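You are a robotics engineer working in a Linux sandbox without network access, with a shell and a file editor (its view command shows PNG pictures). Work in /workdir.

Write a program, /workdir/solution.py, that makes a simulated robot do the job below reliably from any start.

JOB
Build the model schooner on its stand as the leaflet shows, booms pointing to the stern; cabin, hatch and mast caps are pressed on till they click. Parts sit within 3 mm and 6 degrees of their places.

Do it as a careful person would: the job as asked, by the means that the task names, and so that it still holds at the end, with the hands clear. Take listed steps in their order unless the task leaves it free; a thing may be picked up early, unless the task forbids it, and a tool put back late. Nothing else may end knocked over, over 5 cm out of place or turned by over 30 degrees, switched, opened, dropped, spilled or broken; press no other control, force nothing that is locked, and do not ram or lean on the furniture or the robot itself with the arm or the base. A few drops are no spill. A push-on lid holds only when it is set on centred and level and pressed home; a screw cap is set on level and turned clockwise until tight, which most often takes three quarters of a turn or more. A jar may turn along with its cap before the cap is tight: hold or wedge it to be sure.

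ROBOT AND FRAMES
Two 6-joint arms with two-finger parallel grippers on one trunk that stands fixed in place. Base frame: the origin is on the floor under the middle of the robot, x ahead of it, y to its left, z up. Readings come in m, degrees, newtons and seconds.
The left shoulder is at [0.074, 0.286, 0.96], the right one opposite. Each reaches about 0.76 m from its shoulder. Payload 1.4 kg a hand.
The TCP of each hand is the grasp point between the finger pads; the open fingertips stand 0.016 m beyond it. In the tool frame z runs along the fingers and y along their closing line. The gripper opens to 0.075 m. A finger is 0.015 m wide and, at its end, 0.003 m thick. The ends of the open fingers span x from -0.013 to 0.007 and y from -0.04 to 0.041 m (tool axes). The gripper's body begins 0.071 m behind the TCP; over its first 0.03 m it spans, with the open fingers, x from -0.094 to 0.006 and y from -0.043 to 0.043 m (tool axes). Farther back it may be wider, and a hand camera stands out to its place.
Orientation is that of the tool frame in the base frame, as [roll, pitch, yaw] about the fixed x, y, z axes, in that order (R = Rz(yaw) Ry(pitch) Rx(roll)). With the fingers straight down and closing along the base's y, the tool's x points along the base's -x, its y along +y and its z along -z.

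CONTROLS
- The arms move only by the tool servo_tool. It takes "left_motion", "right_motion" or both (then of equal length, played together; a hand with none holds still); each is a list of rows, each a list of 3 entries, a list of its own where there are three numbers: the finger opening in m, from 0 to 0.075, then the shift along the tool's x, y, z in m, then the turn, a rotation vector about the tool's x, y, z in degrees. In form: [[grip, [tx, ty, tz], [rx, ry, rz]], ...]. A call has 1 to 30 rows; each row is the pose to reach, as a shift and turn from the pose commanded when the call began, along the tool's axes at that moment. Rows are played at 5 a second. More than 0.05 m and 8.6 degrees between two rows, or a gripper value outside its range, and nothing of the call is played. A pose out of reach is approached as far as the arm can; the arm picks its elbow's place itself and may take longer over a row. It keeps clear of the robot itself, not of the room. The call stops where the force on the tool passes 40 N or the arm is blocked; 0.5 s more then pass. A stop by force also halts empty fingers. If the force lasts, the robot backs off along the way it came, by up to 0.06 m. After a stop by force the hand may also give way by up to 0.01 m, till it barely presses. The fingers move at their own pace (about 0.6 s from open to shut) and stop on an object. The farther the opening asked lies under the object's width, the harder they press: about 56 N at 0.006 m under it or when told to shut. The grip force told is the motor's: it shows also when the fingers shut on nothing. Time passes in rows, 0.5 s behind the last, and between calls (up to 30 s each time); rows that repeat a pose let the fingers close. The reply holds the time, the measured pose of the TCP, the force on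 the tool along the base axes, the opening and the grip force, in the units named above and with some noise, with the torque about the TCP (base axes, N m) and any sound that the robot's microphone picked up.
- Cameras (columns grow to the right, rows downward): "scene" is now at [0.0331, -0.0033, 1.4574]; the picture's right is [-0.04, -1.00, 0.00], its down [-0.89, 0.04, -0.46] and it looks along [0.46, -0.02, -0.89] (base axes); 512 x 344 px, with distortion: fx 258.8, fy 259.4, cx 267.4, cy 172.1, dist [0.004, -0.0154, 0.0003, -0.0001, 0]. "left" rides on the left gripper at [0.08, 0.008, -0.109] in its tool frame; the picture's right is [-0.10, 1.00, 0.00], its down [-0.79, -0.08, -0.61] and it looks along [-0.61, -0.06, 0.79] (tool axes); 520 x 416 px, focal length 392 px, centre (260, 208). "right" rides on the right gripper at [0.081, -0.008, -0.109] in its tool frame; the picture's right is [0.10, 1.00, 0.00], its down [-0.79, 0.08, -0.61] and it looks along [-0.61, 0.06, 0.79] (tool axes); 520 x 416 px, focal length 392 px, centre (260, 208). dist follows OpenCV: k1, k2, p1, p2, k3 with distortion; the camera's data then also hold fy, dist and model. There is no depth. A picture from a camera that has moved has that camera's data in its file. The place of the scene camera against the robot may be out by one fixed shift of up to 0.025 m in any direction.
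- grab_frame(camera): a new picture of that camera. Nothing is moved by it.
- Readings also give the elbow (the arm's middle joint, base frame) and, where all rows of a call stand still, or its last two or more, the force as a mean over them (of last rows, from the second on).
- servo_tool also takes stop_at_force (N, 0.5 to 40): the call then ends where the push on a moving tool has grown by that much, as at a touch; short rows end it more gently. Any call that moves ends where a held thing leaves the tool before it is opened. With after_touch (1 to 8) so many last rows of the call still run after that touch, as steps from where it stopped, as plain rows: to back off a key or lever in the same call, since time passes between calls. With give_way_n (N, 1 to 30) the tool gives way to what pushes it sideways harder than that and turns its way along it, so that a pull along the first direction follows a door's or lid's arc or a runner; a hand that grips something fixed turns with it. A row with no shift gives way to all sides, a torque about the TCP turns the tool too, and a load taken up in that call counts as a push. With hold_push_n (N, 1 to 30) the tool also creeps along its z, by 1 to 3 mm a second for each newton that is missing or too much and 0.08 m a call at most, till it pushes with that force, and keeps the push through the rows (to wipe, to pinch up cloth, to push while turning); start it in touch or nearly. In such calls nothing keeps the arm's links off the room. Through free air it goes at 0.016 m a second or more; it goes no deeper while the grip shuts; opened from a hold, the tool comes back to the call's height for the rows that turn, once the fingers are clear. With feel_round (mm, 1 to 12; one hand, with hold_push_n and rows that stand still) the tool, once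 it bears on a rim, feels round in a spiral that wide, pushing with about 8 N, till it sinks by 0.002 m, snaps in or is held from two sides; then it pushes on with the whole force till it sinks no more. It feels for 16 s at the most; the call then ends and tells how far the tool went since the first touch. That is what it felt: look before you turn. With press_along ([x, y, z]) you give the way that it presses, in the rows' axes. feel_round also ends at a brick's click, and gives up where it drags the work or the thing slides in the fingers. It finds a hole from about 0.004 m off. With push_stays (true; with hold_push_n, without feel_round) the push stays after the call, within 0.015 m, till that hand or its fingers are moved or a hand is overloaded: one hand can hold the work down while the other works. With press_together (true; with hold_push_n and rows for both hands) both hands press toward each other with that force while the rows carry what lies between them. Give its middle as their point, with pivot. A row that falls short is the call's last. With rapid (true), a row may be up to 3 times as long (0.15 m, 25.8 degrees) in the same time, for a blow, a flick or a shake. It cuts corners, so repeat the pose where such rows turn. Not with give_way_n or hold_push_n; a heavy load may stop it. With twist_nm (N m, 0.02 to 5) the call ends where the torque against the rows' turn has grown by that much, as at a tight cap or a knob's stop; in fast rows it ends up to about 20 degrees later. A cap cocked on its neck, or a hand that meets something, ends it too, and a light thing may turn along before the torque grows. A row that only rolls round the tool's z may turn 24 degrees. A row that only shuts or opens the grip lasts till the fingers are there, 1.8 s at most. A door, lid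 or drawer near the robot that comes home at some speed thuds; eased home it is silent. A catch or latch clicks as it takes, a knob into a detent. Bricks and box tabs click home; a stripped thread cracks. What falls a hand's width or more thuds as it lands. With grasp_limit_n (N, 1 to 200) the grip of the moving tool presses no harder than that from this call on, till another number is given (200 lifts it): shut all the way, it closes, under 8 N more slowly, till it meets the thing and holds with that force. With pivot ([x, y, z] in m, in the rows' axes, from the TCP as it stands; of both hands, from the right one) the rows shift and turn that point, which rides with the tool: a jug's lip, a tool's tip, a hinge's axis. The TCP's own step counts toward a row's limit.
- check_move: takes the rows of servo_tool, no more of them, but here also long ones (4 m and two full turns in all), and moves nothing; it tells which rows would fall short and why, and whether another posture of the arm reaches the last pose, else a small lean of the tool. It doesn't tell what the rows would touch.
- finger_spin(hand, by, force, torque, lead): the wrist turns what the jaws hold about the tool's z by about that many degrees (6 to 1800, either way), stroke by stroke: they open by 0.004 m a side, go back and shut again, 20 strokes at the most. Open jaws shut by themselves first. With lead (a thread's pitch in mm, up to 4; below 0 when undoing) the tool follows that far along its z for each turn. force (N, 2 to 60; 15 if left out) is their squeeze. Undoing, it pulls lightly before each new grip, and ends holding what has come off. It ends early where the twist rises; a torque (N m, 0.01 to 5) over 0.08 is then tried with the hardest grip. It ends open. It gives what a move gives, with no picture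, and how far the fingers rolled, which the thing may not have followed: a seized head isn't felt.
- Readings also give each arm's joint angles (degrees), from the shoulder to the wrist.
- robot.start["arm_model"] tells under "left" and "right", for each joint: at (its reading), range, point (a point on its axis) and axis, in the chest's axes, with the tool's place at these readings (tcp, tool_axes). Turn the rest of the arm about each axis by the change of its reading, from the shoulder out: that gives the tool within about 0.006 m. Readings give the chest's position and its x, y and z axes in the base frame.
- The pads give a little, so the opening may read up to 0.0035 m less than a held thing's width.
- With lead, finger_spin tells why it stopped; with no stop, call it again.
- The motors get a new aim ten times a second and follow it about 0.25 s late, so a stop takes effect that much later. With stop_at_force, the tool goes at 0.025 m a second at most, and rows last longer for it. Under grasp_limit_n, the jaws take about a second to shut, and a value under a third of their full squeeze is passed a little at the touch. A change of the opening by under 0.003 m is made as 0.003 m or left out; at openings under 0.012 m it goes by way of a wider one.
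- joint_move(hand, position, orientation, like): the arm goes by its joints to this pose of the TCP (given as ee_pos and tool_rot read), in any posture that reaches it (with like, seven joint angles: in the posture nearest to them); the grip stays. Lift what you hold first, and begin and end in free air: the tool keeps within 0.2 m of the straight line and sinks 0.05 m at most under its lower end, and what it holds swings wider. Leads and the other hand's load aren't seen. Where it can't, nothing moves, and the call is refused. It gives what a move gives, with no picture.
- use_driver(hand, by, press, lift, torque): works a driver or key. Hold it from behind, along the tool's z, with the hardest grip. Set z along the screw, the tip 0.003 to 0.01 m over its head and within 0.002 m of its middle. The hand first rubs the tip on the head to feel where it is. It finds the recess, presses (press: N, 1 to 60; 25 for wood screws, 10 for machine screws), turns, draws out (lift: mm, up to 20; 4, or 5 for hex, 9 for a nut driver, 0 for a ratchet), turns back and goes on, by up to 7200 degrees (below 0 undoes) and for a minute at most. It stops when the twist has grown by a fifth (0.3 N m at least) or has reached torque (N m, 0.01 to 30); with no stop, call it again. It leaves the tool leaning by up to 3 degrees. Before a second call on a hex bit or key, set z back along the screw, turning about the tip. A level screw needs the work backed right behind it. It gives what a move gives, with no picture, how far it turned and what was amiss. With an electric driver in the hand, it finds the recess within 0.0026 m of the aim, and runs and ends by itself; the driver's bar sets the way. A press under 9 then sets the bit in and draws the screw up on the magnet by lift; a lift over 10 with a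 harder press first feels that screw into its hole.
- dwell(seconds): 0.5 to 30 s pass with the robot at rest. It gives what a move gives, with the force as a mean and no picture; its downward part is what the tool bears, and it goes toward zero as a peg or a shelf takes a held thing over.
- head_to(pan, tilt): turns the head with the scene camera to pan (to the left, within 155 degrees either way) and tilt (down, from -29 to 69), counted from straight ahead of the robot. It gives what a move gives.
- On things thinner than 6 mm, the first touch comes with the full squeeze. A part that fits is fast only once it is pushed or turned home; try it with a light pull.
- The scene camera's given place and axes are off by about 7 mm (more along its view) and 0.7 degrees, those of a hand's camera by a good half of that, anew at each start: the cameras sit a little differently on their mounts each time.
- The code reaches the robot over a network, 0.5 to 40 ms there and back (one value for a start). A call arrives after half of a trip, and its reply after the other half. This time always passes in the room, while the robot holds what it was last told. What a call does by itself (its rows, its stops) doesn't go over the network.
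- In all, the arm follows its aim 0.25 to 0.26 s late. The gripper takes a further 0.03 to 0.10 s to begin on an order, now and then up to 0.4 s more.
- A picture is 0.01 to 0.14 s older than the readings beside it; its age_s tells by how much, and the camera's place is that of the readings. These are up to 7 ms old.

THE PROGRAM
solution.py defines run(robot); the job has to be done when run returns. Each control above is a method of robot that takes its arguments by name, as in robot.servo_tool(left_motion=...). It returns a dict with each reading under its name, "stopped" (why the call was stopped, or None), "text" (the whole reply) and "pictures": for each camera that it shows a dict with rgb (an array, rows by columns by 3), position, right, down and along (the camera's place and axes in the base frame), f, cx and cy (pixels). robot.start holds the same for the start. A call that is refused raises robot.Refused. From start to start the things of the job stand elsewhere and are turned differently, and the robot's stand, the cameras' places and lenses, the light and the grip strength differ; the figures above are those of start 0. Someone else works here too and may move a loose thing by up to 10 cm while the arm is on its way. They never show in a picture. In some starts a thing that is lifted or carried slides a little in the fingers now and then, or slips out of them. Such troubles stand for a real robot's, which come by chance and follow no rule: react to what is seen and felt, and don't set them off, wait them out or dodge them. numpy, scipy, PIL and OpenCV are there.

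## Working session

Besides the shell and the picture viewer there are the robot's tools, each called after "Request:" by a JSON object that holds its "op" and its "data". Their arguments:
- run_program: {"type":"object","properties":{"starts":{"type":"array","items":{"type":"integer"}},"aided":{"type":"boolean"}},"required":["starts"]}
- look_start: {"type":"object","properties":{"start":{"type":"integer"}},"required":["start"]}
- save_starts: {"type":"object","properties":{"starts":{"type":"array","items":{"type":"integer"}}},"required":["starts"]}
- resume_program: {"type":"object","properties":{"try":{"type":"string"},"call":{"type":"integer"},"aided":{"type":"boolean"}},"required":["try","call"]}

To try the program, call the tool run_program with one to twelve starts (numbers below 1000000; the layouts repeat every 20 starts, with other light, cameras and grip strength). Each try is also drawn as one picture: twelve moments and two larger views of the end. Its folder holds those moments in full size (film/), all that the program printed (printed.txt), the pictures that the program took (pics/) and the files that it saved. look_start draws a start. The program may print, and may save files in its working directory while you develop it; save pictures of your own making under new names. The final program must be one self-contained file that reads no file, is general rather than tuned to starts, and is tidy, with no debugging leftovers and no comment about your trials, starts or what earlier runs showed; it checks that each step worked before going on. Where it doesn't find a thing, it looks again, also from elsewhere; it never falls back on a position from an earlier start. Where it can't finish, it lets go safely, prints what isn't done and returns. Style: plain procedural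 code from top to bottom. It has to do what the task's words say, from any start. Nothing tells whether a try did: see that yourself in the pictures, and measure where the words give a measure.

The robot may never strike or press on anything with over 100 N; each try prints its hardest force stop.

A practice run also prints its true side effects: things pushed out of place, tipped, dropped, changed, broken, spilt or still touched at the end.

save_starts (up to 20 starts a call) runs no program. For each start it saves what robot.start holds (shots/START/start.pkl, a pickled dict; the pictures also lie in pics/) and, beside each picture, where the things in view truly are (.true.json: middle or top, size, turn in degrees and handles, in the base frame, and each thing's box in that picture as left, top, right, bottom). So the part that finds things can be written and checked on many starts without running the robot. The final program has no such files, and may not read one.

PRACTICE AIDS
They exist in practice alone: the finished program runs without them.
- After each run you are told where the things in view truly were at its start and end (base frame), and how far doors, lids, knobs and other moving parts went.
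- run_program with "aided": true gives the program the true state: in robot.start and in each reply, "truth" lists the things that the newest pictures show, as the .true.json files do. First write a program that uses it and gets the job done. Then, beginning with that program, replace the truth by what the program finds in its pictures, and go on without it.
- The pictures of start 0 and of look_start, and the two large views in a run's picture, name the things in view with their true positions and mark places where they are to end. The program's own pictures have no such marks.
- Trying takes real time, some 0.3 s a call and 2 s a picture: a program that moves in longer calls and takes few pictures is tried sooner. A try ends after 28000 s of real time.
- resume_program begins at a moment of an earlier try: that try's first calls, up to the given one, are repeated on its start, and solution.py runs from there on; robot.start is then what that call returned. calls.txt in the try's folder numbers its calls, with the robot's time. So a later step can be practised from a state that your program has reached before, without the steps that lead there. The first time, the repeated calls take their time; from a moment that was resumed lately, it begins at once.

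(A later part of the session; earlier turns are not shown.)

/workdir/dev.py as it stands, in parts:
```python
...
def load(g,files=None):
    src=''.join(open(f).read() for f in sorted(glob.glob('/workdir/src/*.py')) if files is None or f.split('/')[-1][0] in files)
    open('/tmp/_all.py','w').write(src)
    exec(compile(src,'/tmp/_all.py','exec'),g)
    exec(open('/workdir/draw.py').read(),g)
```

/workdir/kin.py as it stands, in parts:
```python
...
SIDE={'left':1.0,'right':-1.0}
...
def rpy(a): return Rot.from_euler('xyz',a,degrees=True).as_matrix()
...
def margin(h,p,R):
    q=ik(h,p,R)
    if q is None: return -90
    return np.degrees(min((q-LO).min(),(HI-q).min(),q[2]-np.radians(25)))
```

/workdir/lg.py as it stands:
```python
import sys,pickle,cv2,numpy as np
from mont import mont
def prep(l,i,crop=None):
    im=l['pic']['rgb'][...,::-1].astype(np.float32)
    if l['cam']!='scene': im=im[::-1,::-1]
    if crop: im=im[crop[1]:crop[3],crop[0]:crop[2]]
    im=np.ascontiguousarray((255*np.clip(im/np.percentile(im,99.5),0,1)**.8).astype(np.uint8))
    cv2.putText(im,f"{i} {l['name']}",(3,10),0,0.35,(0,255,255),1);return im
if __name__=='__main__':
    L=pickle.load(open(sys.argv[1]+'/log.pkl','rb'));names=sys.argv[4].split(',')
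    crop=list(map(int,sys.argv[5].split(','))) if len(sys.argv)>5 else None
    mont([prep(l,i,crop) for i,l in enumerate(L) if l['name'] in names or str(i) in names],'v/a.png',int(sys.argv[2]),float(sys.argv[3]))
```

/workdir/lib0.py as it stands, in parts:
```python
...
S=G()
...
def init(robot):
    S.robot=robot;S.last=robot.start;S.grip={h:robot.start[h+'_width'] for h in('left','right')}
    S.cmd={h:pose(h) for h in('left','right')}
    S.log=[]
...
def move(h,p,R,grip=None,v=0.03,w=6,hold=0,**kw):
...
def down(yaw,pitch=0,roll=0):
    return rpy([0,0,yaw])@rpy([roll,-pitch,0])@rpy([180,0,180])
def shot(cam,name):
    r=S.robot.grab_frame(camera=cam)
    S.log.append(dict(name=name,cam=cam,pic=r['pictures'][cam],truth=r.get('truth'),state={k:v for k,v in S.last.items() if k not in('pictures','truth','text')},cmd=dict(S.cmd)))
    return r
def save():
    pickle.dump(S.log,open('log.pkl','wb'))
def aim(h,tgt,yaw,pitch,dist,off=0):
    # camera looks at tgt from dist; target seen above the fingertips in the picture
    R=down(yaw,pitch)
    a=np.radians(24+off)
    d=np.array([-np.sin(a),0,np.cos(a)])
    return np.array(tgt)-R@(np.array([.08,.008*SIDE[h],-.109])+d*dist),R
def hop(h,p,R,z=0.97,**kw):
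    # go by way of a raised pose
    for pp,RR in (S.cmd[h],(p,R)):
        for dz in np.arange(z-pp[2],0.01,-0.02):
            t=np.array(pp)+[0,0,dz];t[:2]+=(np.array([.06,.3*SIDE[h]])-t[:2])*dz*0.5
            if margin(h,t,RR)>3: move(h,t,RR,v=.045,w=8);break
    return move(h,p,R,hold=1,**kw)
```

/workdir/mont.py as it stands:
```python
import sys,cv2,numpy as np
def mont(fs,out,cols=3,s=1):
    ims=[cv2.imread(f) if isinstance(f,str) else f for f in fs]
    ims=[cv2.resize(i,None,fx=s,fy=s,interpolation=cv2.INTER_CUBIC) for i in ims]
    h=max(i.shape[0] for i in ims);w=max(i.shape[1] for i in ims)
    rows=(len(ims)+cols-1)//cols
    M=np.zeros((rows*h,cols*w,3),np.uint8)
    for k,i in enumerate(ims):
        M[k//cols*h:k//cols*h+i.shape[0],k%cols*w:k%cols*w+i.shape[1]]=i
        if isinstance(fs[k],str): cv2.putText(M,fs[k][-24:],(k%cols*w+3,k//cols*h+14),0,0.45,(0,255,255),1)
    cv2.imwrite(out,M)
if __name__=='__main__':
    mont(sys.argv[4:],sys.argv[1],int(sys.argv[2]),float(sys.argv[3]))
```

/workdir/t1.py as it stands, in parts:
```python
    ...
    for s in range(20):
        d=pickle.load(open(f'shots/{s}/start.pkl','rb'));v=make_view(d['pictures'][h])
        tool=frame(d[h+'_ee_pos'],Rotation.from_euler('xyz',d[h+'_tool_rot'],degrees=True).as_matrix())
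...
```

```bash
cd /workdir
cat > exp2.py <<'E'
def run(robot):
    init(robot)
    move('left',[0.3,0.35,0.98],down(0))
    move('right',[0.25,-0.4,0.98],down(0))
    r=shot('scene','s')
    st=[t for t in r['truth'] if t['name']=='model stand'][0];c=np.array(st['centre']);print(st)
    h='left' if c[1]>0 else 'right'
    b=np.array([.06,.3*SIDE[h]]);az=np.degrees(np.arctan2(*(c[:2]-b)[::-1]))
    move(h,*S.cmd[h],grip=0.075,hold=3);shot(h,'grip')
    n=0
    for dy,pitch,d,z in((0,0,.26,.82),(0,30,.24,.81),(40,25,.25,.81),(-40,25,.25,.81),(80,0,.26,.82),(-80,0,.26,.82),(0,45,.24,.82),(20,10,.19,.845),(-20,35,.19,.845),(60,-15,.2,.845)):
        p,R=aim(h,[c[0],c[1],z],az+dy,pitch,d,0)
        if margin(h,p,R)>3 and p[2]>.81 and (p[2]>.885 or np.hypot(p[0]-c[0],p[1]-c[1])>.085): hop(h,p,R);shot(h,'stand');n+=1
    print('views',n)
    u=rpy([0,0,st['yaw']])[:,0];u=u*np.sign(u[1])*SIDE[h]
    R=down(az,15)
    p=c+u*.14;p[2]=.772
    print(margin(h,p,R))
    move(h,*S.cmd[h],grip=0,hold=3)
    hop(h,p,R,z=.92)
    r=move(h,p-u*.07,R,v=.01,hold=2);print(r and r['text'])
    r=move(h,p-u*.14,R,v=.01,hold=2);print(r and r['text'])
    hop(h,[0.3,0.35*SIDE[h],0.98],down(0))
    shot('scene','s')
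    save()
E
cat kin.py lib0.py exp2.py > solution.py; python - <<'E'
import json,glob,numpy as np
for s in range(20):
    T=json.load(open(glob.glob(f'shots/{s}/pics/*scene*.true.json')[0]))['things']
    o=[]
    for t in T:
        c=t['centre'];r=min(np.hypot(c[0]-.06,c[1]-y) for y in(.3,-.3))
        if t['name']=='model stand' or r>.53 and 'mast' not in t['name'] and 'sail' not in t['name']: o.append(f"{t['name'].replace('model ','').split()[0]}({c[0]:.2f},{c[1]:.2f}) r{r:.2f} y{t['yaw']:.0f} t{t['tilt']}")
    print(s,'; '.join(o))
E
```

```text
0 stand(0.48,-0.07) r0.48 y-91 t0; white(0.64,0.30) r0.58 y-163 t0; helm(0.56,-0.00) r0.58 y-89 t90
1 stand(0.55,-0.09) r0.53 y80 t0; white(0.66,0.26) r0.60 y-107 t0; cask(0.61,-0.35) r0.56 y40 t0
2 stand(0.55,-0.03) r0.56 y-76 t0; white(0.74,0.32) r0.68 y-23 t0; helm(0.61,-0.26) r0.55 y-97 t90
3 stand(0.54,0.02) r0.55 y14 t0; white(0.60,0.34) r0.54 y-80 t0; cask(0.66,-0.24) r0.61 y-117 t0
4 stand(0.60,-0.07) r0.59 y25 t0; white(0.63,0.31) r0.57 y108 t0; helm(0.72,-0.36) r0.66 y52 t90
5 stand(0.56,-0.01) r0.58 y131 t0; white(0.65,0.32) r0.59 y-72 t0; helm(0.60,-0.18) r0.55 y23 t90; cask(0.66,-0.30) r0.60 y-86 t0
6 stand(0.57,-0.09) r0.55 y49 t0; white(0.67,0.23) r0.62 y81 t0; cask(0.58,-0.41) r0.54 y22 t0
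7 stand(0.50,0.09) r0.49 y-29 t0
8 stand(0.52,0.03) r0.53 y-107 t0
9 stand(0.50,-0.10) r0.49 y-59 t0; white(0.60,0.43) r0.55 y114 t0; cask(0.66,-0.22) r0.61 y-59 t0
10 stand(0.56,-0.02) r0.57 y-134 t0; white(0.62,0.30) r0.56 y100 t0
11 stand(0.53,0.29) r0.47 y-163 t0; white(0.68,0.55) r0.67 y1 t0; cask(0.66,-0.02) r0.66 y-90 t0; bowsprit(0.59,-0.02) r0.60 y117 t9
12 stand(0.57,0.12) r0.54 y-47 t0
13 stand(0.50,-0.14) r0.47 y-86 t0; red(0.54,0.06) r0.54 y-168 t0; helm(0.74,-0.24) r0.69 y170 t90; bowsprit(0.65,-0.14) r0.61 y67 t9
14 stand(0.54,0.12) r0.51 y25 t0; white(0.61,0.34) r0.56 y-68 t0; cask(0.61,-0.12) r0.58 y-165 t0; bowsprit(0.57,-0.08) r0.55 y96 t9
15 stand(0.57,0.09) r0.55 y-50 t0; white(0.63,0.38) r0.58 y-94 t0; cask(0.54,-0.07) r0.53 y65 t0; bowsprit(0.63,-0.14) r0.60 y60 t9
16 stand(0.50,0.10) r0.48 y82 t0; white(0.62,0.39) r0.57 y-132 t0; helm(0.61,-0.12) r0.58 y166 t90; cask(0.58,-0.04) r0.58 y-9 t0; bowsprit(0.67,-0.28) r0.61 y-4 t9
17 stand(0.56,0.11) r0.53 y109 t0
18 stand(0.54,0.00) r0.56 y80 t0; white(0.70,0.24) r0.64 y-125 t0
19 stand(0.50,-0.06) r0.50 y-38 t0; white(0.66,0.34) r0.60 y163 t0; cask(0.62,-0.27) r0.56 y-84 t0
```

Request:
{"op": "run_program", "data": {"starts": [0,8,16,17], "aided": true}}

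```text
start 0: the program ran to its end; ended at 46 s after 37 calls; force stops 0; side effects: none; picture: runs/007_start0/film.png
truly, at the start (base frame, m): model stand middle [0.482, -0.066, 0.794], turned -91.0 degrees; black keel middle [0.247, -0.13, 0.746], turned -78.0 degrees; red hull plank middle [0.345, 0.01, 0.746], turned -89.0 degrees; white hull plank middle [0.637, 0.304, 0.746], turned -163.0 degrees; yellow hull plank middle [0.419, 0.242, 0.746], turned -84.0 degrees; blue hull plank middle [0.307, 0.347, 0.746], turned -88.0 degrees; model deck middle [0.214, 0.223, 0.745], turned -86.0 degrees; model helm middle [0.562, -0.001, 0.747], turned -89.0 degrees; model cask middle [0.434, -0.204, 0.753], turned 142.0 degrees; model cask middle [0.28, -0.099, 0.753], turned -119.0 degrees; model bowsprit middle [0.332, -0.491, 0.745], turned 22.0 degrees; jib sail middle [0.555, -0.411, 0.815], turned -84.0 degrees; model mast middle [0.54, -0.276, 0.817], turned -84.0 degrees; model mast middle [0.546, -0.331, 0.817], turned -84.0 degrees; large gaff sail middle [0.456, -0.308, 0.817], turned -85.0 degrees; small gaff sail middle [0.49, -0.414, 0.813], turned -84.0 degrees
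truly, at the end (base frame, m): model stand middle [0.477, -0.046, 0.794], turned -91.0 degrees; black keel middle [0.247, -0.13, 0.746], turned -78.0 degrees; red hull plank middle [0.345, 0.01, 0.746], turned -89.0 degrees; white hull plank middle [0.637, 0.304, 0.746], turned -163.0 degrees; yellow hull plank middle [0.419, 0.242, 0.746], turned -84.0 degrees; blue hull plank middle [0.307, 0.347, 0.746], turned -88.0 degrees; model deck middle [0.214, 0.223, 0.745], turned -86.0 degrees; model helm middle [0.562, -0.001, 0.747], turned -89.0 degrees; model cask middle [0.434, -0.204, 0.753], turned 142.0 degrees; model cask middle [0.28, -0.099, 0.753], turned -119.0 degrees; model bowsprit middle [0.332, -0.491, 0.745], turned 22.0 degrees; jib sail middle [0.555, -0.411, 0.815], turned -84.0 degrees; model mast middle [0.54, -0.276, 0.817], turned -84.0 degrees; model mast middle [0.546, -0.331, 0.817], turned -84.0 degrees; large gaff sail middle [0.456, -0.308, 0.817], turned -85.0 degrees; small gaff sail middle [0.49, -0.414, 0.813], turned -84.0 degrees
{'name': 'model stand', 'centre': [0.482, -0.066, 0.794], 'size': [0.2, 0.085, 0.108], 'yaw': -91.0, 'tilt': 0, 'foot_top_z': [0.74, 0.848]}
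views 6
59.25512444222587
clock: 38.8
left_ee_pos: [0.3005, 0.3519, 0.98]
left_tool_rot: [179.5, -0.5, -179.8]
left_force: [2.3, 0.0, 0.0]
left_mean force: [2.11, -0.09, 1.14]
left_wrist_torque: [0.01, 0.06, 0.01]
left_width: 0.075
left_grasp_force: 0.1
left_joint angles: [-10.1, 4.0, 0.0, 100.5, 75.8, 90.6, -9.9]
left_elbow: [0.0979, 0.307, 1.223]
right_ee_pos: [0.4803, -0.1369, 0.775]
right_tool_rot: [179.8, 15.5, -150.7]
right_force: [-2.4, -1.4, 0.3]
right_mean force: [-2.7, -1.46, 0.31]
right_wrist_torque: [0.01, -0.05, 0.02]
right_width: 0.0
right_grasp_force: 43.5
right_joint angles: [21.1, 46.1, 0.0, 87.3, 31.3, 87.7, -7.9]
right_elbow: [0.2562, -0.2239, 1.1427]
right joints allow a turn about the tool's z of: [130.0, -110.0]
chest position: [0.0, 0.0, 0.96]
chest axes: [[1.0, 0.0, 0.0], [0.0, 1.0, 0.0], [0.0, 0.0, 1.0]]
head pan, tilt: [-2.4, 62.4]
clock: 41.3
left_ee_pos: [0.3005, 0.3519, 0.98]
left_tool_rot: [179.5, -0.5, -179.8]
left_force: [1.8, 0.7, 0.0]
left_mean force: [2.01, 0.46, 0.82]
left_wrist_torque: [0.02, 0.05, 0.05]
left_width: 0.075
left_grasp_force: 0.0
left_joint angles: [-10.1, 4.0, 0.0, 100.5, 75.8, 90.6, -9.9]
left_elbow: [0.0979, 0.307, 1.223]
right_ee_pos: [0.4892, -0.0765, 0.7805]
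right_tool_rot: [-178.3, 15.8, -151.2]
right_force: [-1.6, -3.1, 1.2]
right_mean force: [-2.76, -4.68, 1.9]
right_wrist_torque: [0.04, 0.11, 0.01]
right_width: 0.0
right_grasp_force: 43.5
right_joint angles: [28.1, 52.1, 0.0, 74.7, 37.4, 91.5, -0.7]
right_elbow: [0.261, -0.193, 1.122]
right joints allow a turn about the tool's z of: [120.0, -120.0]
chest position: [0.0, 0.0, 0.96]
chest axes: [[1.0, 0.0, 0.0], [0.0, 1.0, 0.0], [0.0, 0.0, 1.0]]
head pan, tilt: [-2.4, 62.4]

start 8: the program ran to its end; ended at 42 s after 33 calls; force stops 0; side effects: none; picture: runs/007_start8/film.png
truly, at the start (base frame, m): model stand middle [0.518, 0.027, 0.794], turned -107.0 degrees; black keel middle [0.231, 0.131, 0.746], turned 99.0 degrees; red hull plank middle [0.341, 0.044, 0.746], turned 67.0 degrees; white hull plank middle [0.566, 0.298, 0.746], turned -86.0 degrees; yellow hull plank middle [0.462, 0.346, 0.746], turned 91.0 degrees; blue hull plank middle [0.327, 0.444, 0.746], turned -88.0 degrees; model deck middle [0.238, 0.499, 0.745], turned -87.0 degrees; model helm middle [0.313, -0.027, 0.759], turned 26.0 degrees; model cask middle [0.447, -0.343, 0.753], turned -130.0 degrees; model cask middle [0.536, -0.196, 0.753], turned 47.0 degrees; model bowsprit middle [0.358, -0.002, 0.753], turned -177.0 degrees; jib sail middle [0.502, -0.263, 0.815], turned -89.0 degrees; model mast middle [0.5, -0.128, 0.817], turned -89.0 degrees; model mast middle [0.501, -0.183, 0.817], turned -89.0 degrees; large gaff sail middle [0.436, -0.156, 0.817], turned -89.0 degrees; small gaff sail middle [0.437, -0.261, 0.813], turned -89.0 degrees
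truly, at the end (base frame, m): model stand middle [0.491, 0.008, 0.794], turned -97.0 degrees; black keel middle [0.231, 0.131, 0.746], turned 99.0 degrees; red hull plank middle [0.341, 0.044, 0.746], turned 67.0 degrees; white hull plank middle [0.566, 0.298, 0.746], turned -86.0 degrees; yellow hull plank middle [0.462, 0.346, 0.746], turned 91.0 degrees; blue hull plank middle [0.327, 0.444, 0.746], turned -88.0 degrees; model deck middle [0.238, 0.499, 0.745], turned -87.0 degrees; model helm middle [0.313, -0.027, 0.759], turned 26.0 degrees; model cask middle [0.447, -0.343, 0.753], turned -130.0 degrees; model cask middle [0.536, -0.196, 0.753], turned 47.0 degrees; model bowsprit middle [0.358, -0.002, 0.753], turned -177.0 degrees; jib sail middle [0.502, -0.263, 0.815], turned -89.0 degrees; model mast middle [0.5, -0.128, 0.817], turned -89.0 degrees; model mast middle [0.501, -0.183, 0.817], turned -89.0 degrees; large gaff sail middle [0.436, -0.156, 0.817], turned -89.0 degrees; small gaff sail middle [0.437, -0.261, 0.813], turned -89.0 degrees
{'name': 'model stand', 'centre': [0.518, 0.027, 0.794], 'size': [0.2, 0.085, 0.108], 'yaw': -107.0, 'tilt': 0, 'foot_top_z': [0.74, 0.848]}
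views 5
30.661270219215123
clock: 34.0
left_ee_pos: [0.5465, 0.1051, 0.7811]
left_tool_rot: [178.5, 15.8, 149.3]
left_force: [-2.0, 2.6, 1.1]
left_mean force: [-2.04, 3.61, 1.11]
left_wrist_torque: [-0.09, 0.04, -0.06]
left_width: 0.0
left_grasp_force: 39.9
left_joint angles: [22.3, 62.7, 0.0, 54.2, 47.3, 89.2, -8.1]
left_elbow: [0.2952, 0.2039, 1.0809]
right_ee_pos: [0.2485, -0.4027, 0.9819]
right_tool_rot: [-179.9, -0.3, 180.0]
right_force: [1.6, -1.4, 0.0]
right_mean force: [1.18, -0.86, 0.67]
right_wrist_torque: [0.01, 0.01, 0.02]
right_width: 0.075
right_grasp_force: 0.0
right_joint angles: [-23.7, -3.8, 0.0, 107.9, 76.1, 90.2, -23.7]
right_elbow: [0.062, -0.301, 1.2231]
left joints allow a turn about the tool's z of: [110.0, -130.0]
chest position: [0.0, 0.0001, 0.9601]
chest axes: [[1.0, 0.0, 0.0], [0.0, 1.0, 0.0], [0.0, 0.0, 1.0]]
head pan, tilt: [23.9, 55.3]
clock: 36.5
left_ee_pos: [0.5359, 0.0995, 0.7909]
left_tool_rot: [172.3, 11.2, 150.5]
left_force: [-3.0, 16.8, 6.7]
left_mean force: [-3.54, 17.25, 6.64]
left_wrist_torque: [-1.12, 0.07, -0.34]
left_width: 0.0
left_grasp_force: 39.9
left_joint angles: [25.4, 65.7, 0.0, 46.0, 56.6, 96.9, -4.1]
left_elbow: [0.2949, 0.1881, 1.068]
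right_ee_pos: [0.2485, -0.4027, 0.9819]
right_tool_rot: [-179.9, -0.3, 180.0]
right_force: [0.9, -1.1, 0.0]
right_mean force: [1.43, -0.92, 0.66]
right_wrist_torque: [0.0, 0.02, -0.02]
right_width: 0.075
right_grasp_force: 0.0
right_joint angles: [-23.7, -3.8, 0.0, 107.9, 76.1, 90.2, -23.7]
right_elbow: [0.062, -0.301, 1.2231]
left joints allow a turn about the tool's z of: [120.0, -120.0]
chest position: [-0.0001, 0.0004, 0.9601]
chest axes: [[1.0, 0.0, 0.0001], [0.0, 1.0, -0.0004], [-0.0001, 0.0004, 1.0]]
head pan, tilt: [23.9, 55.3]

start 16: the program ran to its end; ended at 46 s after 37 calls; force stops 0; side effects: none; picture: runs/007_start16/film.png
truly, at the start (base frame, m): model stand middle [0.5, 0.105, 0.794], turned 82.0 degrees; black keel middle [0.321, 0.092, 0.746], turned -91.0 degrees; red hull plank middle [0.392, 0.007, 0.746], turned -83.0 degrees; white hull plank middle [0.619, 0.39, 0.746], turned -132.0 degrees; yellow hull plank middle [0.469, 0.401, 0.746], turned -88.0 degrees; blue hull plank middle [0.394, 0.348, 0.746], turned -89.0 degrees; model deck middle [0.28, 0.385, 0.745], turned -85.0 degrees; model helm middle [0.611, -0.118, 0.747], turned 166.0 degrees; model cask middle [0.386, -0.45, 0.747], turned 65.0 degrees; model cask middle [0.584, -0.044, 0.753], turned -9.0 degrees; model bowsprit middle [0.674, -0.275, 0.746], turned -4.0 degrees; model mast middle [0.555, -0.203, 0.817], turned -89.0 degrees; model mast middle [0.556, -0.258, 0.817], turned -89.0 degrees; large gaff sail middle [0.514, -0.235, 0.817], turned -95.0 degrees; small gaff sail middle [0.492, -0.336, 0.813], turned -89.0 degrees; model cabin middle [0.341, -0.226, 0.773], turned 82.0 degrees
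truly, at the end (base frame, m): model stand middle [0.494, 0.074, 0.794], turned 81.0 degrees; black keel middle [0.321, 0.092, 0.746], turned -91.0 degrees; red hull plank middle [0.392, 0.007, 0.746], turned -83.0 degrees; white hull plank middle [0.619, 0.39, 0.746], turned -132.0 degrees; yellow hull plank middle [0.469, 0.401, 0.746], turned -88.0 degrees; blue hull plank middle [0.394, 0.348, 0.746], turned -89.0 degrees; model deck middle [0.28, 0.385, 0.745], turned -85.0 degrees; model helm middle [0.611, -0.118, 0.747], turned 166.0 degrees; model cask middle [0.386, -0.45, 0.747], turned 65.0 degrees; model cask middle [0.584, -0.044, 0.753], turned -9.0 degrees; model bowsprit middle [0.674, -0.275, 0.746], turned -4.0 degrees; jib sail middle [0.557, -0.338, 0.815], turned -89.0 degrees; model mast middle [0.555, -0.203, 0.817], turned -89.0 degrees; model mast middle [0.556, -0.258, 0.817], turned -89.0 degrees; large gaff sail middle [0.514, -0.235, 0.817], turned -95.0 degrees; small gaff sail middle [0.492, -0.336, 0.813], turned -89.0 degrees
{'name': 'model stand', 'centre': [0.5, 0.105, 0.794], 'size': [0.2, 0.085, 0.108], 'yaw': 82.0, 'tilt': 0, 'foot_top_z': [0.74, 0.848]}
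views 6
53.59645074381305
clock: 38.7
left_ee_pos: [0.5075, 0.1757, 0.7749]
left_tool_rot: [-179.6, 15.0, 155.8]
left_force: [-1.9, 0.1, -0.5]
left_mean force: [-1.69, 0.87, 0.5]
left_wrist_torque: [-0.01, 0.03, 0.0]
left_width: 0.0
left_grasp_force: 38.8
left_joint angles: [15.3, 49.3, 0.0, 81.2, 34.7, 87.3, -8.6]
left_elbow: [0.2719, 0.2421, 1.132]
right_ee_pos: [0.25, -0.401, 0.9806]
right_tool_rot: [-180.0, -0.5, 179.8]
right_force: [1.2, -0.6, 0.9]
right_mean force: [1.66, -0.36, 0.86]
right_wrist_torque: [0.01, 0.0, -0.05]
right_width: 0.075
right_grasp_force: 0.0
right_joint angles: [-23.3, -3.3, 0.0, 107.8, 76.0, 90.2, -23.0]
right_elbow: [0.0639, -0.3019, 1.2238]
left joints allow a turn about the tool's z of: [110.0, -130.0]
chest position: [0.0002, -0.0, 0.9599]
chest axes: [[1.0, 0.0, 0.0], [0.0, 1.0, 0.0], [0.0, 0.0, 1.0]]
head pan, tilt: [0.8, 60.7]
clock: 41.2
left_ee_pos: [0.5056, 0.1129, 0.78]
left_tool_rot: [179.4, 16.0, 156.2]
left_force: [-2.3, 3.7, 2.0]
left_mean force: [-3.95, 3.7, 2.35]
left_wrist_torque: [-0.21, -0.01, -0.06]
left_width: 0.0
left_grasp_force: 38.4
left_joint angles: [23.0, 51.9, 0.0, 75.2, 36.9, 90.4, -0.8]
left_elbow: [0.2698, 0.2107, 1.1228]
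right_ee_pos: [0.25, -0.401, 0.9806]
right_tool_rot: [-180.0, -0.5, 179.8]
right_force: [1.0, -2.3, 0.8]
right_mean force: [1.7, -0.43, 0.78]
right_wrist_torque: [0.02, 0.03, -0.04]
right_width: 0.075
right_grasp_force: 0.0
right_joint angles: [-23.3, -3.3, 0.0, 107.8, 76.0, 90.2, -23.0]
right_elbow: [0.0639, -0.3019, 1.2238]
left joints allow a turn about the tool's z of: [120.0, -120.0]
chest position: [0.0002, -0.0, 0.9599]
chest axes: [[1.0, 0.0, 0.0], [0.0, 1.0, 0.0], [0.0, 0.0, 1.0]]
head pan, tilt: [0.8, 60.7]

start 17: the program ran to its end; ended at 42 s after 33 calls; force stops 0; side effects: none; picture: runs/007_start17/film.png
truly, at the start (base frame, m): model stand middle [0.559, 0.114, 0.794], turned 109.0 degrees; black keel middle [0.308, 0.035, 0.746], turned -84.0 degrees; red hull plank middle [0.424, -0.013, 0.746], turned -87.0 degrees; yellow hull plank middle [0.509, 0.428, 0.746], turned 98.0 degrees; blue hull plank middle [0.408, 0.323, 0.746], turned -88.0 degrees; model deck middle [0.327, 0.345, 0.745], turned -89.0 degrees; model helm middle [0.538, -0.108, 0.747], turned -122.0 degrees; model cask middle [0.345, -0.508, 0.747], turned -1.0 degrees; model cask middle [0.364, -0.124, 0.753], turned -44.0 degrees; model bowsprit middle [0.493, -0.483, 0.746], turned -174.0 degrees; model mast middle [0.591, -0.244, 0.817], turned -88.0 degrees; model mast middle [0.593, -0.299, 0.817], turned -88.0 degrees; large gaff sail middle [0.506, -0.276, 0.817], turned -89.0 degrees; small gaff sail middle [0.532, -0.379, 0.813], turned -88.0 degrees; model cabin middle [0.296, -0.271, 0.757], turned 96.0 degrees; cargo hatch middle [0.317, -0.208, 0.754], turned -87.0 degrees
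truly, at the end (base frame, m): model stand middle [0.559, 0.099, 0.794], turned 109.0 degrees; black keel middle [0.308, 0.035, 0.746], turned -84.0 degrees; red hull plank middle [0.424, -0.013, 0.746], turned -87.0 degrees; white hull plank middle [0.687, 0.399, 0.746], turned -70.0 degrees; yellow hull plank middle [0.509, 0.428, 0.746], turned 98.0 degrees; blue hull plank middle [0.408, 0.323, 0.746], turned -88.0 degrees; model deck middle [0.327, 0.345, 0.745], turned -89.0 degrees; model helm middle [0.538, -0.108, 0.747], turned -122.0 degrees; model cask middle [0.345, -0.508, 0.747], turned -1.0 degrees; model cask middle [0.364, -0.124, 0.753], turned -44.0 degrees; model bowsprit middle [0.493, -0.483, 0.746], turned -174.0 degrees; jib sail middle [0.596, -0.38, 0.815], turned -88.0 degrees; model mast middle [0.591, -0.244, 0.817], turned -88.0 degrees; model mast middle [0.593, -0.299, 0.817], turned -88.0 degrees; large gaff sail middle [0.506, -0.276, 0.817], turned -89.0 degrees; small gaff sail middle [0.532, -0.379, 0.813], turned -88.0 degrees
{'name': 'model stand', 'centre': [0.559, 0.114, 0.794], 'size': [0.2, 0.085, 0.108], 'yaw': 109.0, 'tilt': 0, 'foot_top_z': [0.74, 0.848]}
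views 5
55.02686773682989
clock: 35.1
left_ee_pos: [0.5371, 0.1818, 0.7756]
left_tool_rot: [-179.7, 15.6, 159.4]
left_force: [-3.7, 1.6, -0.1]
left_mean force: [-4.48, 1.42, 0.44]
left_wrist_torque: [-0.02, -0.04, -0.04]
left_width: 0.0
left_grasp_force: 38.7
left_joint angles: [13.8, 54.7, 0.0, 70.9, 38.9, 87.9, -6.6]
left_elbow: [0.289, 0.2439, 1.113]
right_ee_pos: [0.2503, -0.4, 0.9785]
right_tool_rot: [-179.9, -0.5, -180.0]
right_force: [1.3, 0.1, 0.4]
right_mean force: [1.27, -0.17, 0.2]
right_wrist_torque: [0.0, 0.0, -0.03]
right_width: 0.075
right_grasp_force: 0.1
right_joint angles: [-22.9, -3.4, 0.0, 108.3, 75.5, 90.3, -22.9]
right_elbow: [0.064, -0.3021, 1.2239]
left joints allow a turn about the tool's z of: [110.0, -120.0]
chest position: [-0.0, 0.0001, 0.9599]
chest axes: [[1.0, 0.0, 0.0], [0.0, 1.0, 0.0], [0.0, 0.0, 1.0]]
head pan, tilt: [0.7, 58.7]
clock: 37.7
left_ee_pos: [0.566, 0.1266, 0.7845]
left_tool_rot: [178.7, 16.0, 159.9]
left_force: [-3.3, 3.6, 1.9]
left_mean force: [-5.64, 4.99, 1.91]
left_wrist_torque: [-0.07, 0.06, -0.05]
left_width: 0.0
left_grasp_force: 38.4
left_joint angles: [19.3, 66.2, 0.0, 46.4, 51.4, 91.1, -0.7]
left_elbow: [0.307, 0.2131, 1.066]
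right_ee_pos: [0.2503, -0.4, 0.9785]
right_tool_rot: [-179.9, -0.5, -180.0]
right_force: [1.9, -0.8, 0.8]
right_mean force: [0.95, 0.17, 0.68]
right_wrist_torque: [0.0, -0.02, -0.01]
right_width: 0.075
right_grasp_force: 0.1
right_joint angles: [-22.9, -3.4, 0.0, 108.3, 75.5, 90.3, -22.9]
right_elbow: [0.064, -0.3021, 1.2239]
left joints allow a turn about the tool's z of: [120.0, -120.0]
chest position: [-0.0, 0.0001, 0.9599]
chest axes: [[1.0, 0.0, 0.0], [0.0, 1.0, 0.0], [0.0, 0.0, 1.0]]
head pan, tilt: [0.7, 58.7]
```

```bash
cd /workdir; for s in 0 8 16 17; do ls -l --time-style=full-iso runs/007_start$s/pics | sed -n '2p;$p'; done; python - <<'E'
import pickle
from lg import *
ims=[]
for s in (0,16):
    L=pickle.load(open(f'runs/007_start{s}/log.pkl','rb'))
    ims+=[prep(l,i) for i,l in enumerate(L) if l['name']=='stand']
mont(ims[:9],'v/a.png',3,1)
E
```

```text
-rw-r--r-- 1 agent agent    199 1970-01-01 00:00:00.000000000 +0000 000_left.json
-rw-r--r-- 1 agent agent 282258 1970-01-01 00:00:00.000000000 +0000 043_scene.png
-rw-r--r-- 1 agent agent    199 1970-01-01 00:00:00.000000000 +0000 000_left.json
-rw-r--r-- 1 agent agent 290853 1970-01-01 00:00:00.000000000 +0000 040_scene.png
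-rw-r--r-- 1 agent agent    199 1970-01-01 00:00:00.000000000 +0000 000_left.json
-rw-r--r-- 1 agent agent 263380 1970-01-01 00:00:00.000000000 +0000 043_scene.png
-rw-r--r-- 1 agent agent    198 1970-01-01 00:00:00.000000000 +0000 000_left.json
-rw-r--r-- 1 agent agent 253450 1970-01-01 00:00:00.000000000 +0000 040_scene.png
```

View /workdir/v/a.png

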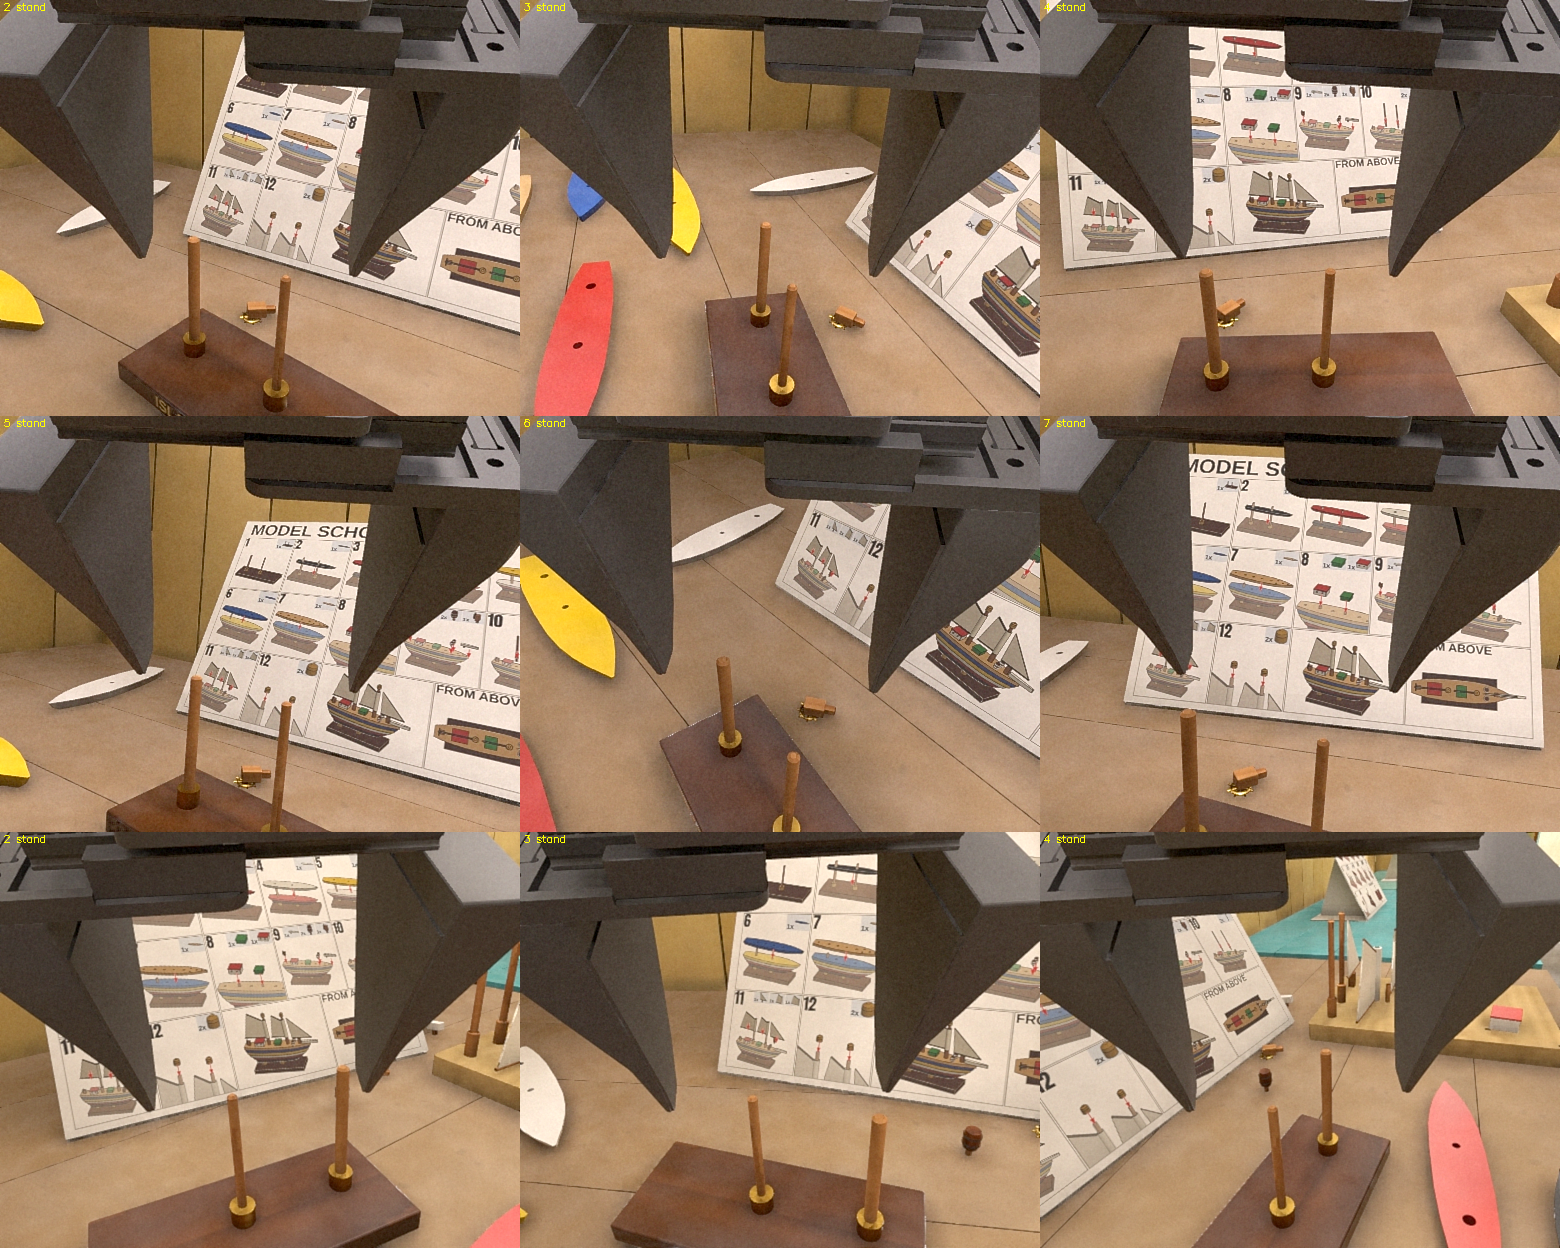

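```bash
cd /workdir && python - <<'E'
import pickle,glob
from lg import *
ims=[]
for s in range(20):
    d=pickle.load(open(f'shots/{s}/start.pkl','rb'));im=np.ascontiguousarray(d['pictures']['scene']['rgb'][...,::-1][20:280,60:])
    cv2.putText(im,str(s),(3,14),0,.5,(0,255,255),1);ims.append(im)
L=pickle.load(open(f'runs/007_start16/log.pkl','rb'))
ims[19]=cv2.resize(prep(L[4],4,(270,0,400,75)),(452,260),interpolation=cv2.INTER_CUBIC)
mont(ims,'v/a.png',4,.85)
E
```

```text
(no output)
```

View /workdir/v/a.png

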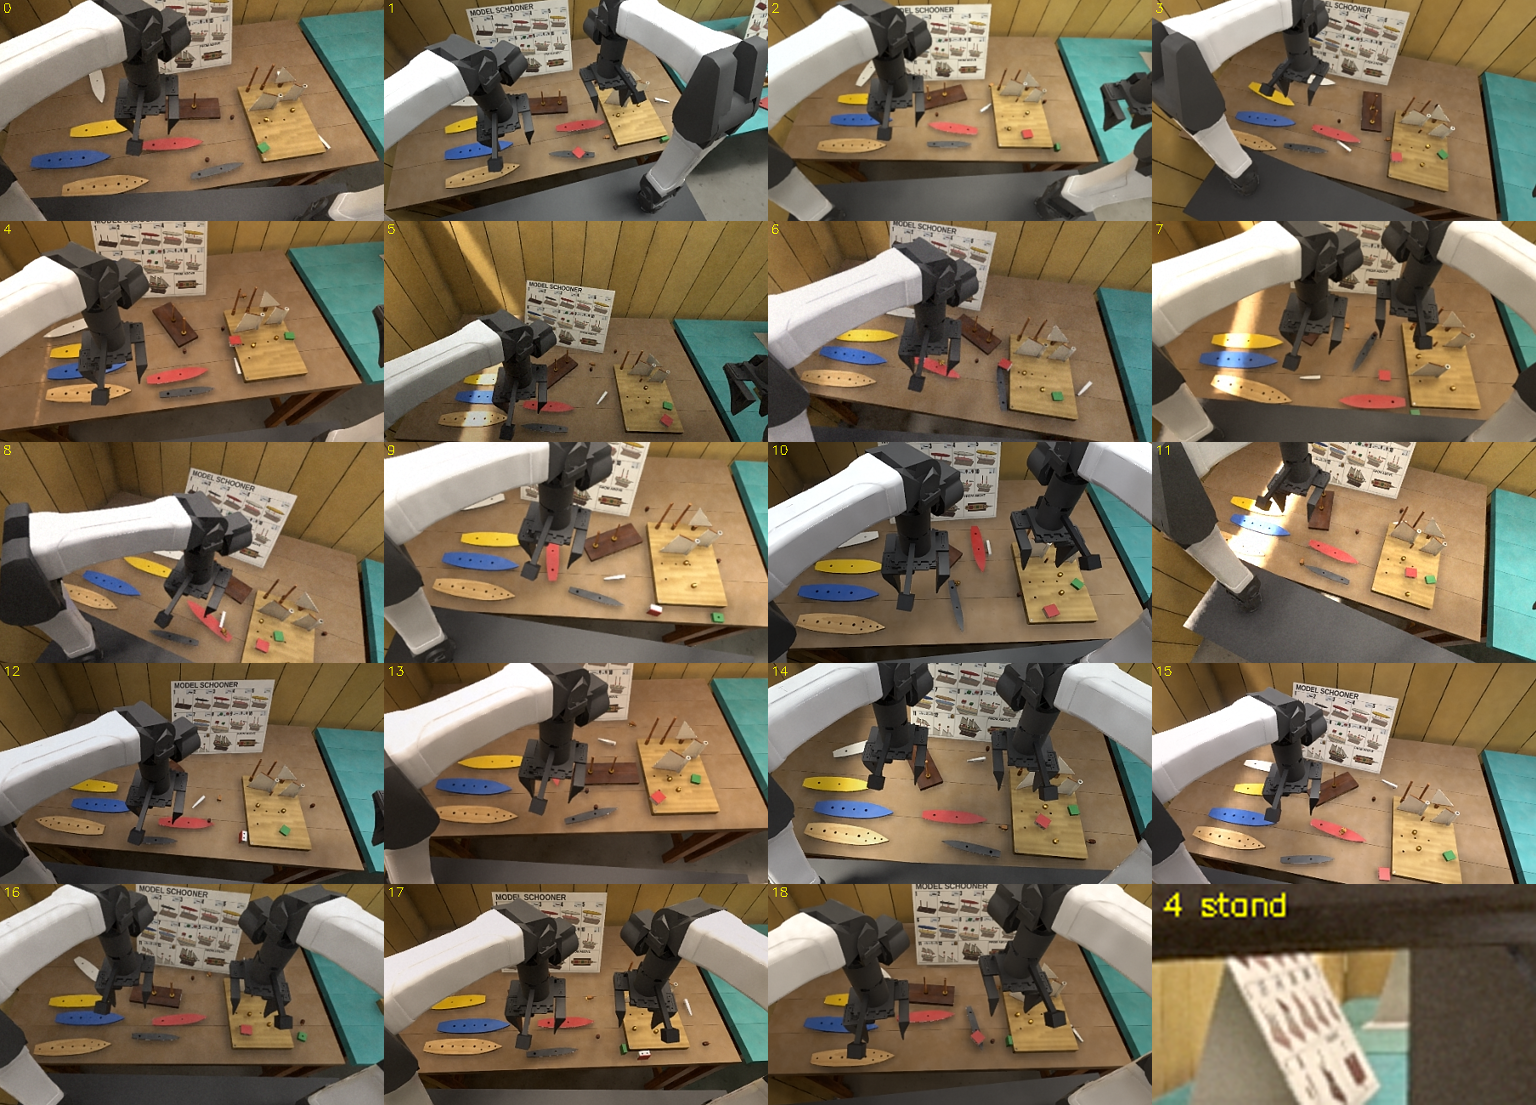

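```bash
cd /workdir
python - <<'E'
import pickle,numpy as np,kin,cal2
np.set_printoptions(precision=2,suppress=True,linewidth=200)
D=pickle.load(open('v/D.pkl','rb'))[1:]
e=np.degrees([d['qc']-d['q'] for d in D]);dr=np.array([d['dir'] for d in D]);tau=np.array([d['tau'] for d in D])
for j in range(6):
    print(j,'abs',np.sort(abs(e[:,j]))[::4]);
    A=np.c_[np.ones(len(e)),np.sign(e[:,j]),tau[:,j],abs(tau[:,j])*np.sign(e[:,j])];c=np.linalg.lstsq(A,e[:,j],rcond=None)[0];print('   ',c,(e[:,j]-A@c).std().round(2),tau[:,j].min().round(1),tau[:,j].max().round(1),(np.sign(e[:,j])==dr[:,j]).mean())
L=pickle.load(open('runs/007_start0/log.pkl','rb'));l=L[3];print({k:v for k,v in l['pic'].items() if k!='rgb'});print(l['state'].keys())
E
grep -n "^[012] \[" runs/006_start17/printed.txt | cut -c1-900; head -5 runs/007_start0/calls.txt | cut -c1-200
```

```text
0 abs [0.06 0.18 0.26 0.32 0.38 0.58 0.65 0.7  0.75 0.8  1.01]
    [-0.27  0.27  0.    0.  ] 0.29 0.0 0.0 0.5348837209302325
1 abs [0.02 0.09 0.16 0.22 0.27 0.32 0.65 0.84 1.01 1.06 1.24]
    [-0.61  0.67  0.03 -0.02] 0.24 2.7 12.6 0.9302325581395349
2 abs [0.02 0.08 0.1  0.21 0.3  0.49 0.58 0.69 0.8  0.93 1.25]
    [0.18 0.32 0.01 0.01] 0.4 3.7 5.6 0.5581395348837209
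3 abs [0.01 0.05 0.18 0.24 0.35 0.44 0.53 0.59 0.68 0.8  0.97]
    [0.03 0.43 0.02 0.03] 0.29 -0.7 0.6 0.5581395348837209
4 abs [0.02 0.06 0.12 0.16 0.21 0.39 0.54 0.62 0.65 0.71 0.86]
    [-0.17  0.28 -1.25 -0.18] 0.17 -0.3 0.3 0.627906976744186
5 abs [0.   0.03 0.08 0.12 0.18 0.31 0.45 0.57 0.66 0.76 1.07]
    [-0.19  0.23 -2.44  6.98] 0.3 -0.0 0.0 0.6976744186046512
{'position': array([ 0.41, -0.24,  0.98]), 'right': array([-0.96,  0.28, -0.05]), 'down': array([0.08, 0.45, 0.89]), 'along': array([ 0.27,  0.85, -0.46]), 'f': 392.5, 'cx': 260.0, 'cy': 208.0, 'age_s': 0.093}
dict_keys(['stopped', 'clock', 'left_ee_pos', 'left_tool_rot', 'left_force', 'left_wrist_torque', 'left_width', 'left_grasp_force', 'left_joint angles', 'left_elbow', 'right_ee_pos', 'right_tool_rot', 'right_force', 'right_wrist_torque', 'right_width', 'right_grasp_force', 'right_joint angles', 'right_elbow', "right joints allow a turn about the tool's z of", 'chest position', 'chest axes', 'head pan, tilt'])
13:0 [(1, 0.2, -0.1, 0.0), (2, 1.8, 0.0, 0.1), (3, 2.8, -0.5, 0.4), (4, 3.5, -0.6, -0.3), (5, 4.7, -0.5, 0.0), (6, 6.1, -1.3, 0.0), (7, 6.6, -1.0, 0.2), (8, 8.1, -1.2, -0.4), (7, 8.1, -1.0, -0.4), (6, 8.1, -1.1, -0.4), (5, 7.8, -2.1, -0.3), (4, 7.7, -1.6, -0.5), (3, 7.7, -1.6, -0.5), (2, 5.7, -1.3, -1.8), (1, 3.9, -0.8, -3.1), (0, 2.6, -1.1, -3.7), (-1, 1.1, -0.6, -3.7), (-2, -0.1, -0.3, -3.4), (-3, -1.6, 0.1, -3.9), (-4, -2.0, -0.1, -3.7), (-5, -3.1, -0.1, -3.5), (-6, -3.1, -0.1, -3.2), (-7, -5.0, 0.1, -3.8), (-8, -6.3, 0.3, -3.7), (-7, -6.3, 0.1, -3.7), (-6, -6.3, 0.2, -3.7), (-5, -6.3, 0.2, -3.7), (-4, -4.9, -0.1, -2.9), (-3, -2.9, -0.6, -1.4), (-2, -2.8, -0.3, -1.3), (-1, -0.4, -0.4, 0.4), (0, 0.8, -0.9, 0.3)]
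14:1 [(1, 0.1, 0.3, 0.0), (2, 0.3, 1.0, -0.1), (3, 0.3, 1.2, -0.2), (4, 0.5, 2.2, 0.1), (5, 0.8, 3.3, 0.0), (6, 0.8, 4.4, 0.0), (7, 1.4, 5.5, 0.0), (8, 1.4, 6.1, 0.0), (7, 1.3, 5.9, 0.0), (6, 1.3, 5.9, 0.0), (5, 1.3, 5.2, 0.0), (4, 1.1, 4.5, -0.2), (3, 1.1, 4.4, -0.1), (2, 0.7, 3.2, 0.0), (1, 0.5, 2.0, -0.1), (0, 0.2, 0.8, 0.2), (-1, 0.2, 0.8, 0.2), (-2, -0.2, -0.4, -0.4), (-3, 0.0, -1.2, -0.2), (-4, -0.4, -2.5, -0.5), (-5, -0.6, -3.4, -0.2), (-6, -0.9, -4.3, -0.6), (-7, 0.2, -6.2, -0.3), (-8, 0.4, -7.4, 0.0), (-7, 0.4, -7.2, 0.1), (-6, 0.8, -6.0, 0.4), (-5, 0.6, -5.7, 0.3), (-4, 0.9, -5.4, 0.1), (-3, 1.0, -5.0, 0.1), (-2, 1.4, -4.2, 0.0), (-1, 1.7, -2.4, 0.0), (0, 1.7, -2.4, -0.1)]
15:2 [(1, -0.3, 0.9, 0.4), (2, -0.7, 1.1, 0.4), (3, -1.6, 1.5, 0.2), (4, -2.0, 1.5, 0.5), (5, -2.2, 1.6, 1.0), (6, -2.8, 1.7, 1.1), (7, -3.5, 1.9, 1.2), (8, -3.0, 1.9, 2.4), (7, -2.8, 1.7, 2.8), (6, -2.8, 1.7, 2.7), (5, -2.7, 1.7, 2.6), (4, -1.9, 1.5, 2.6), (3, -1.1, 1.0, 1.9), (2, -1.0, 1.2, 1.8), (1, 0.0, 1.1, 1.8), (0, 0.5, 1.0, 1.4), (-1, -0.1, 1.0, -0.1), (-2, -0.1, 1.0, 0.0), (-3, 0.2, 0.9, -1.0), (-4, 0.1, 0.8, -1.7), (-5, 0.5, 1.1, -2.4), (-6, 0.8, 1.0, -2.6), (-7, 1.0, 1.1, -3.6), (-8, 1.3, 1.1, -4.8), (-7, 0.7, 0.5, -5.0), (-6, 0.8, 1.4, -4.9), (-5, 0.6, 1.2, -4.8), (-4, 0.3, 1.2, -4.7), (-3, -0.3, 1.5, -4.8), (-2, -1.2, 1.6, -4.5), (-1, -1.7, 1.9, -4.5), (0, -2.6, 2.3, -4.3)]
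1 3.0 s servo_tool
2 4.5 s servo_tool
3 4.5 s grab_frame
4 5.8 s servo_tool
5 5.8 s grab_frame
```

```bash
cd /workdir && python lg.py runs/006_start17 3 1.0 gripper
```

```text
(no output)
```

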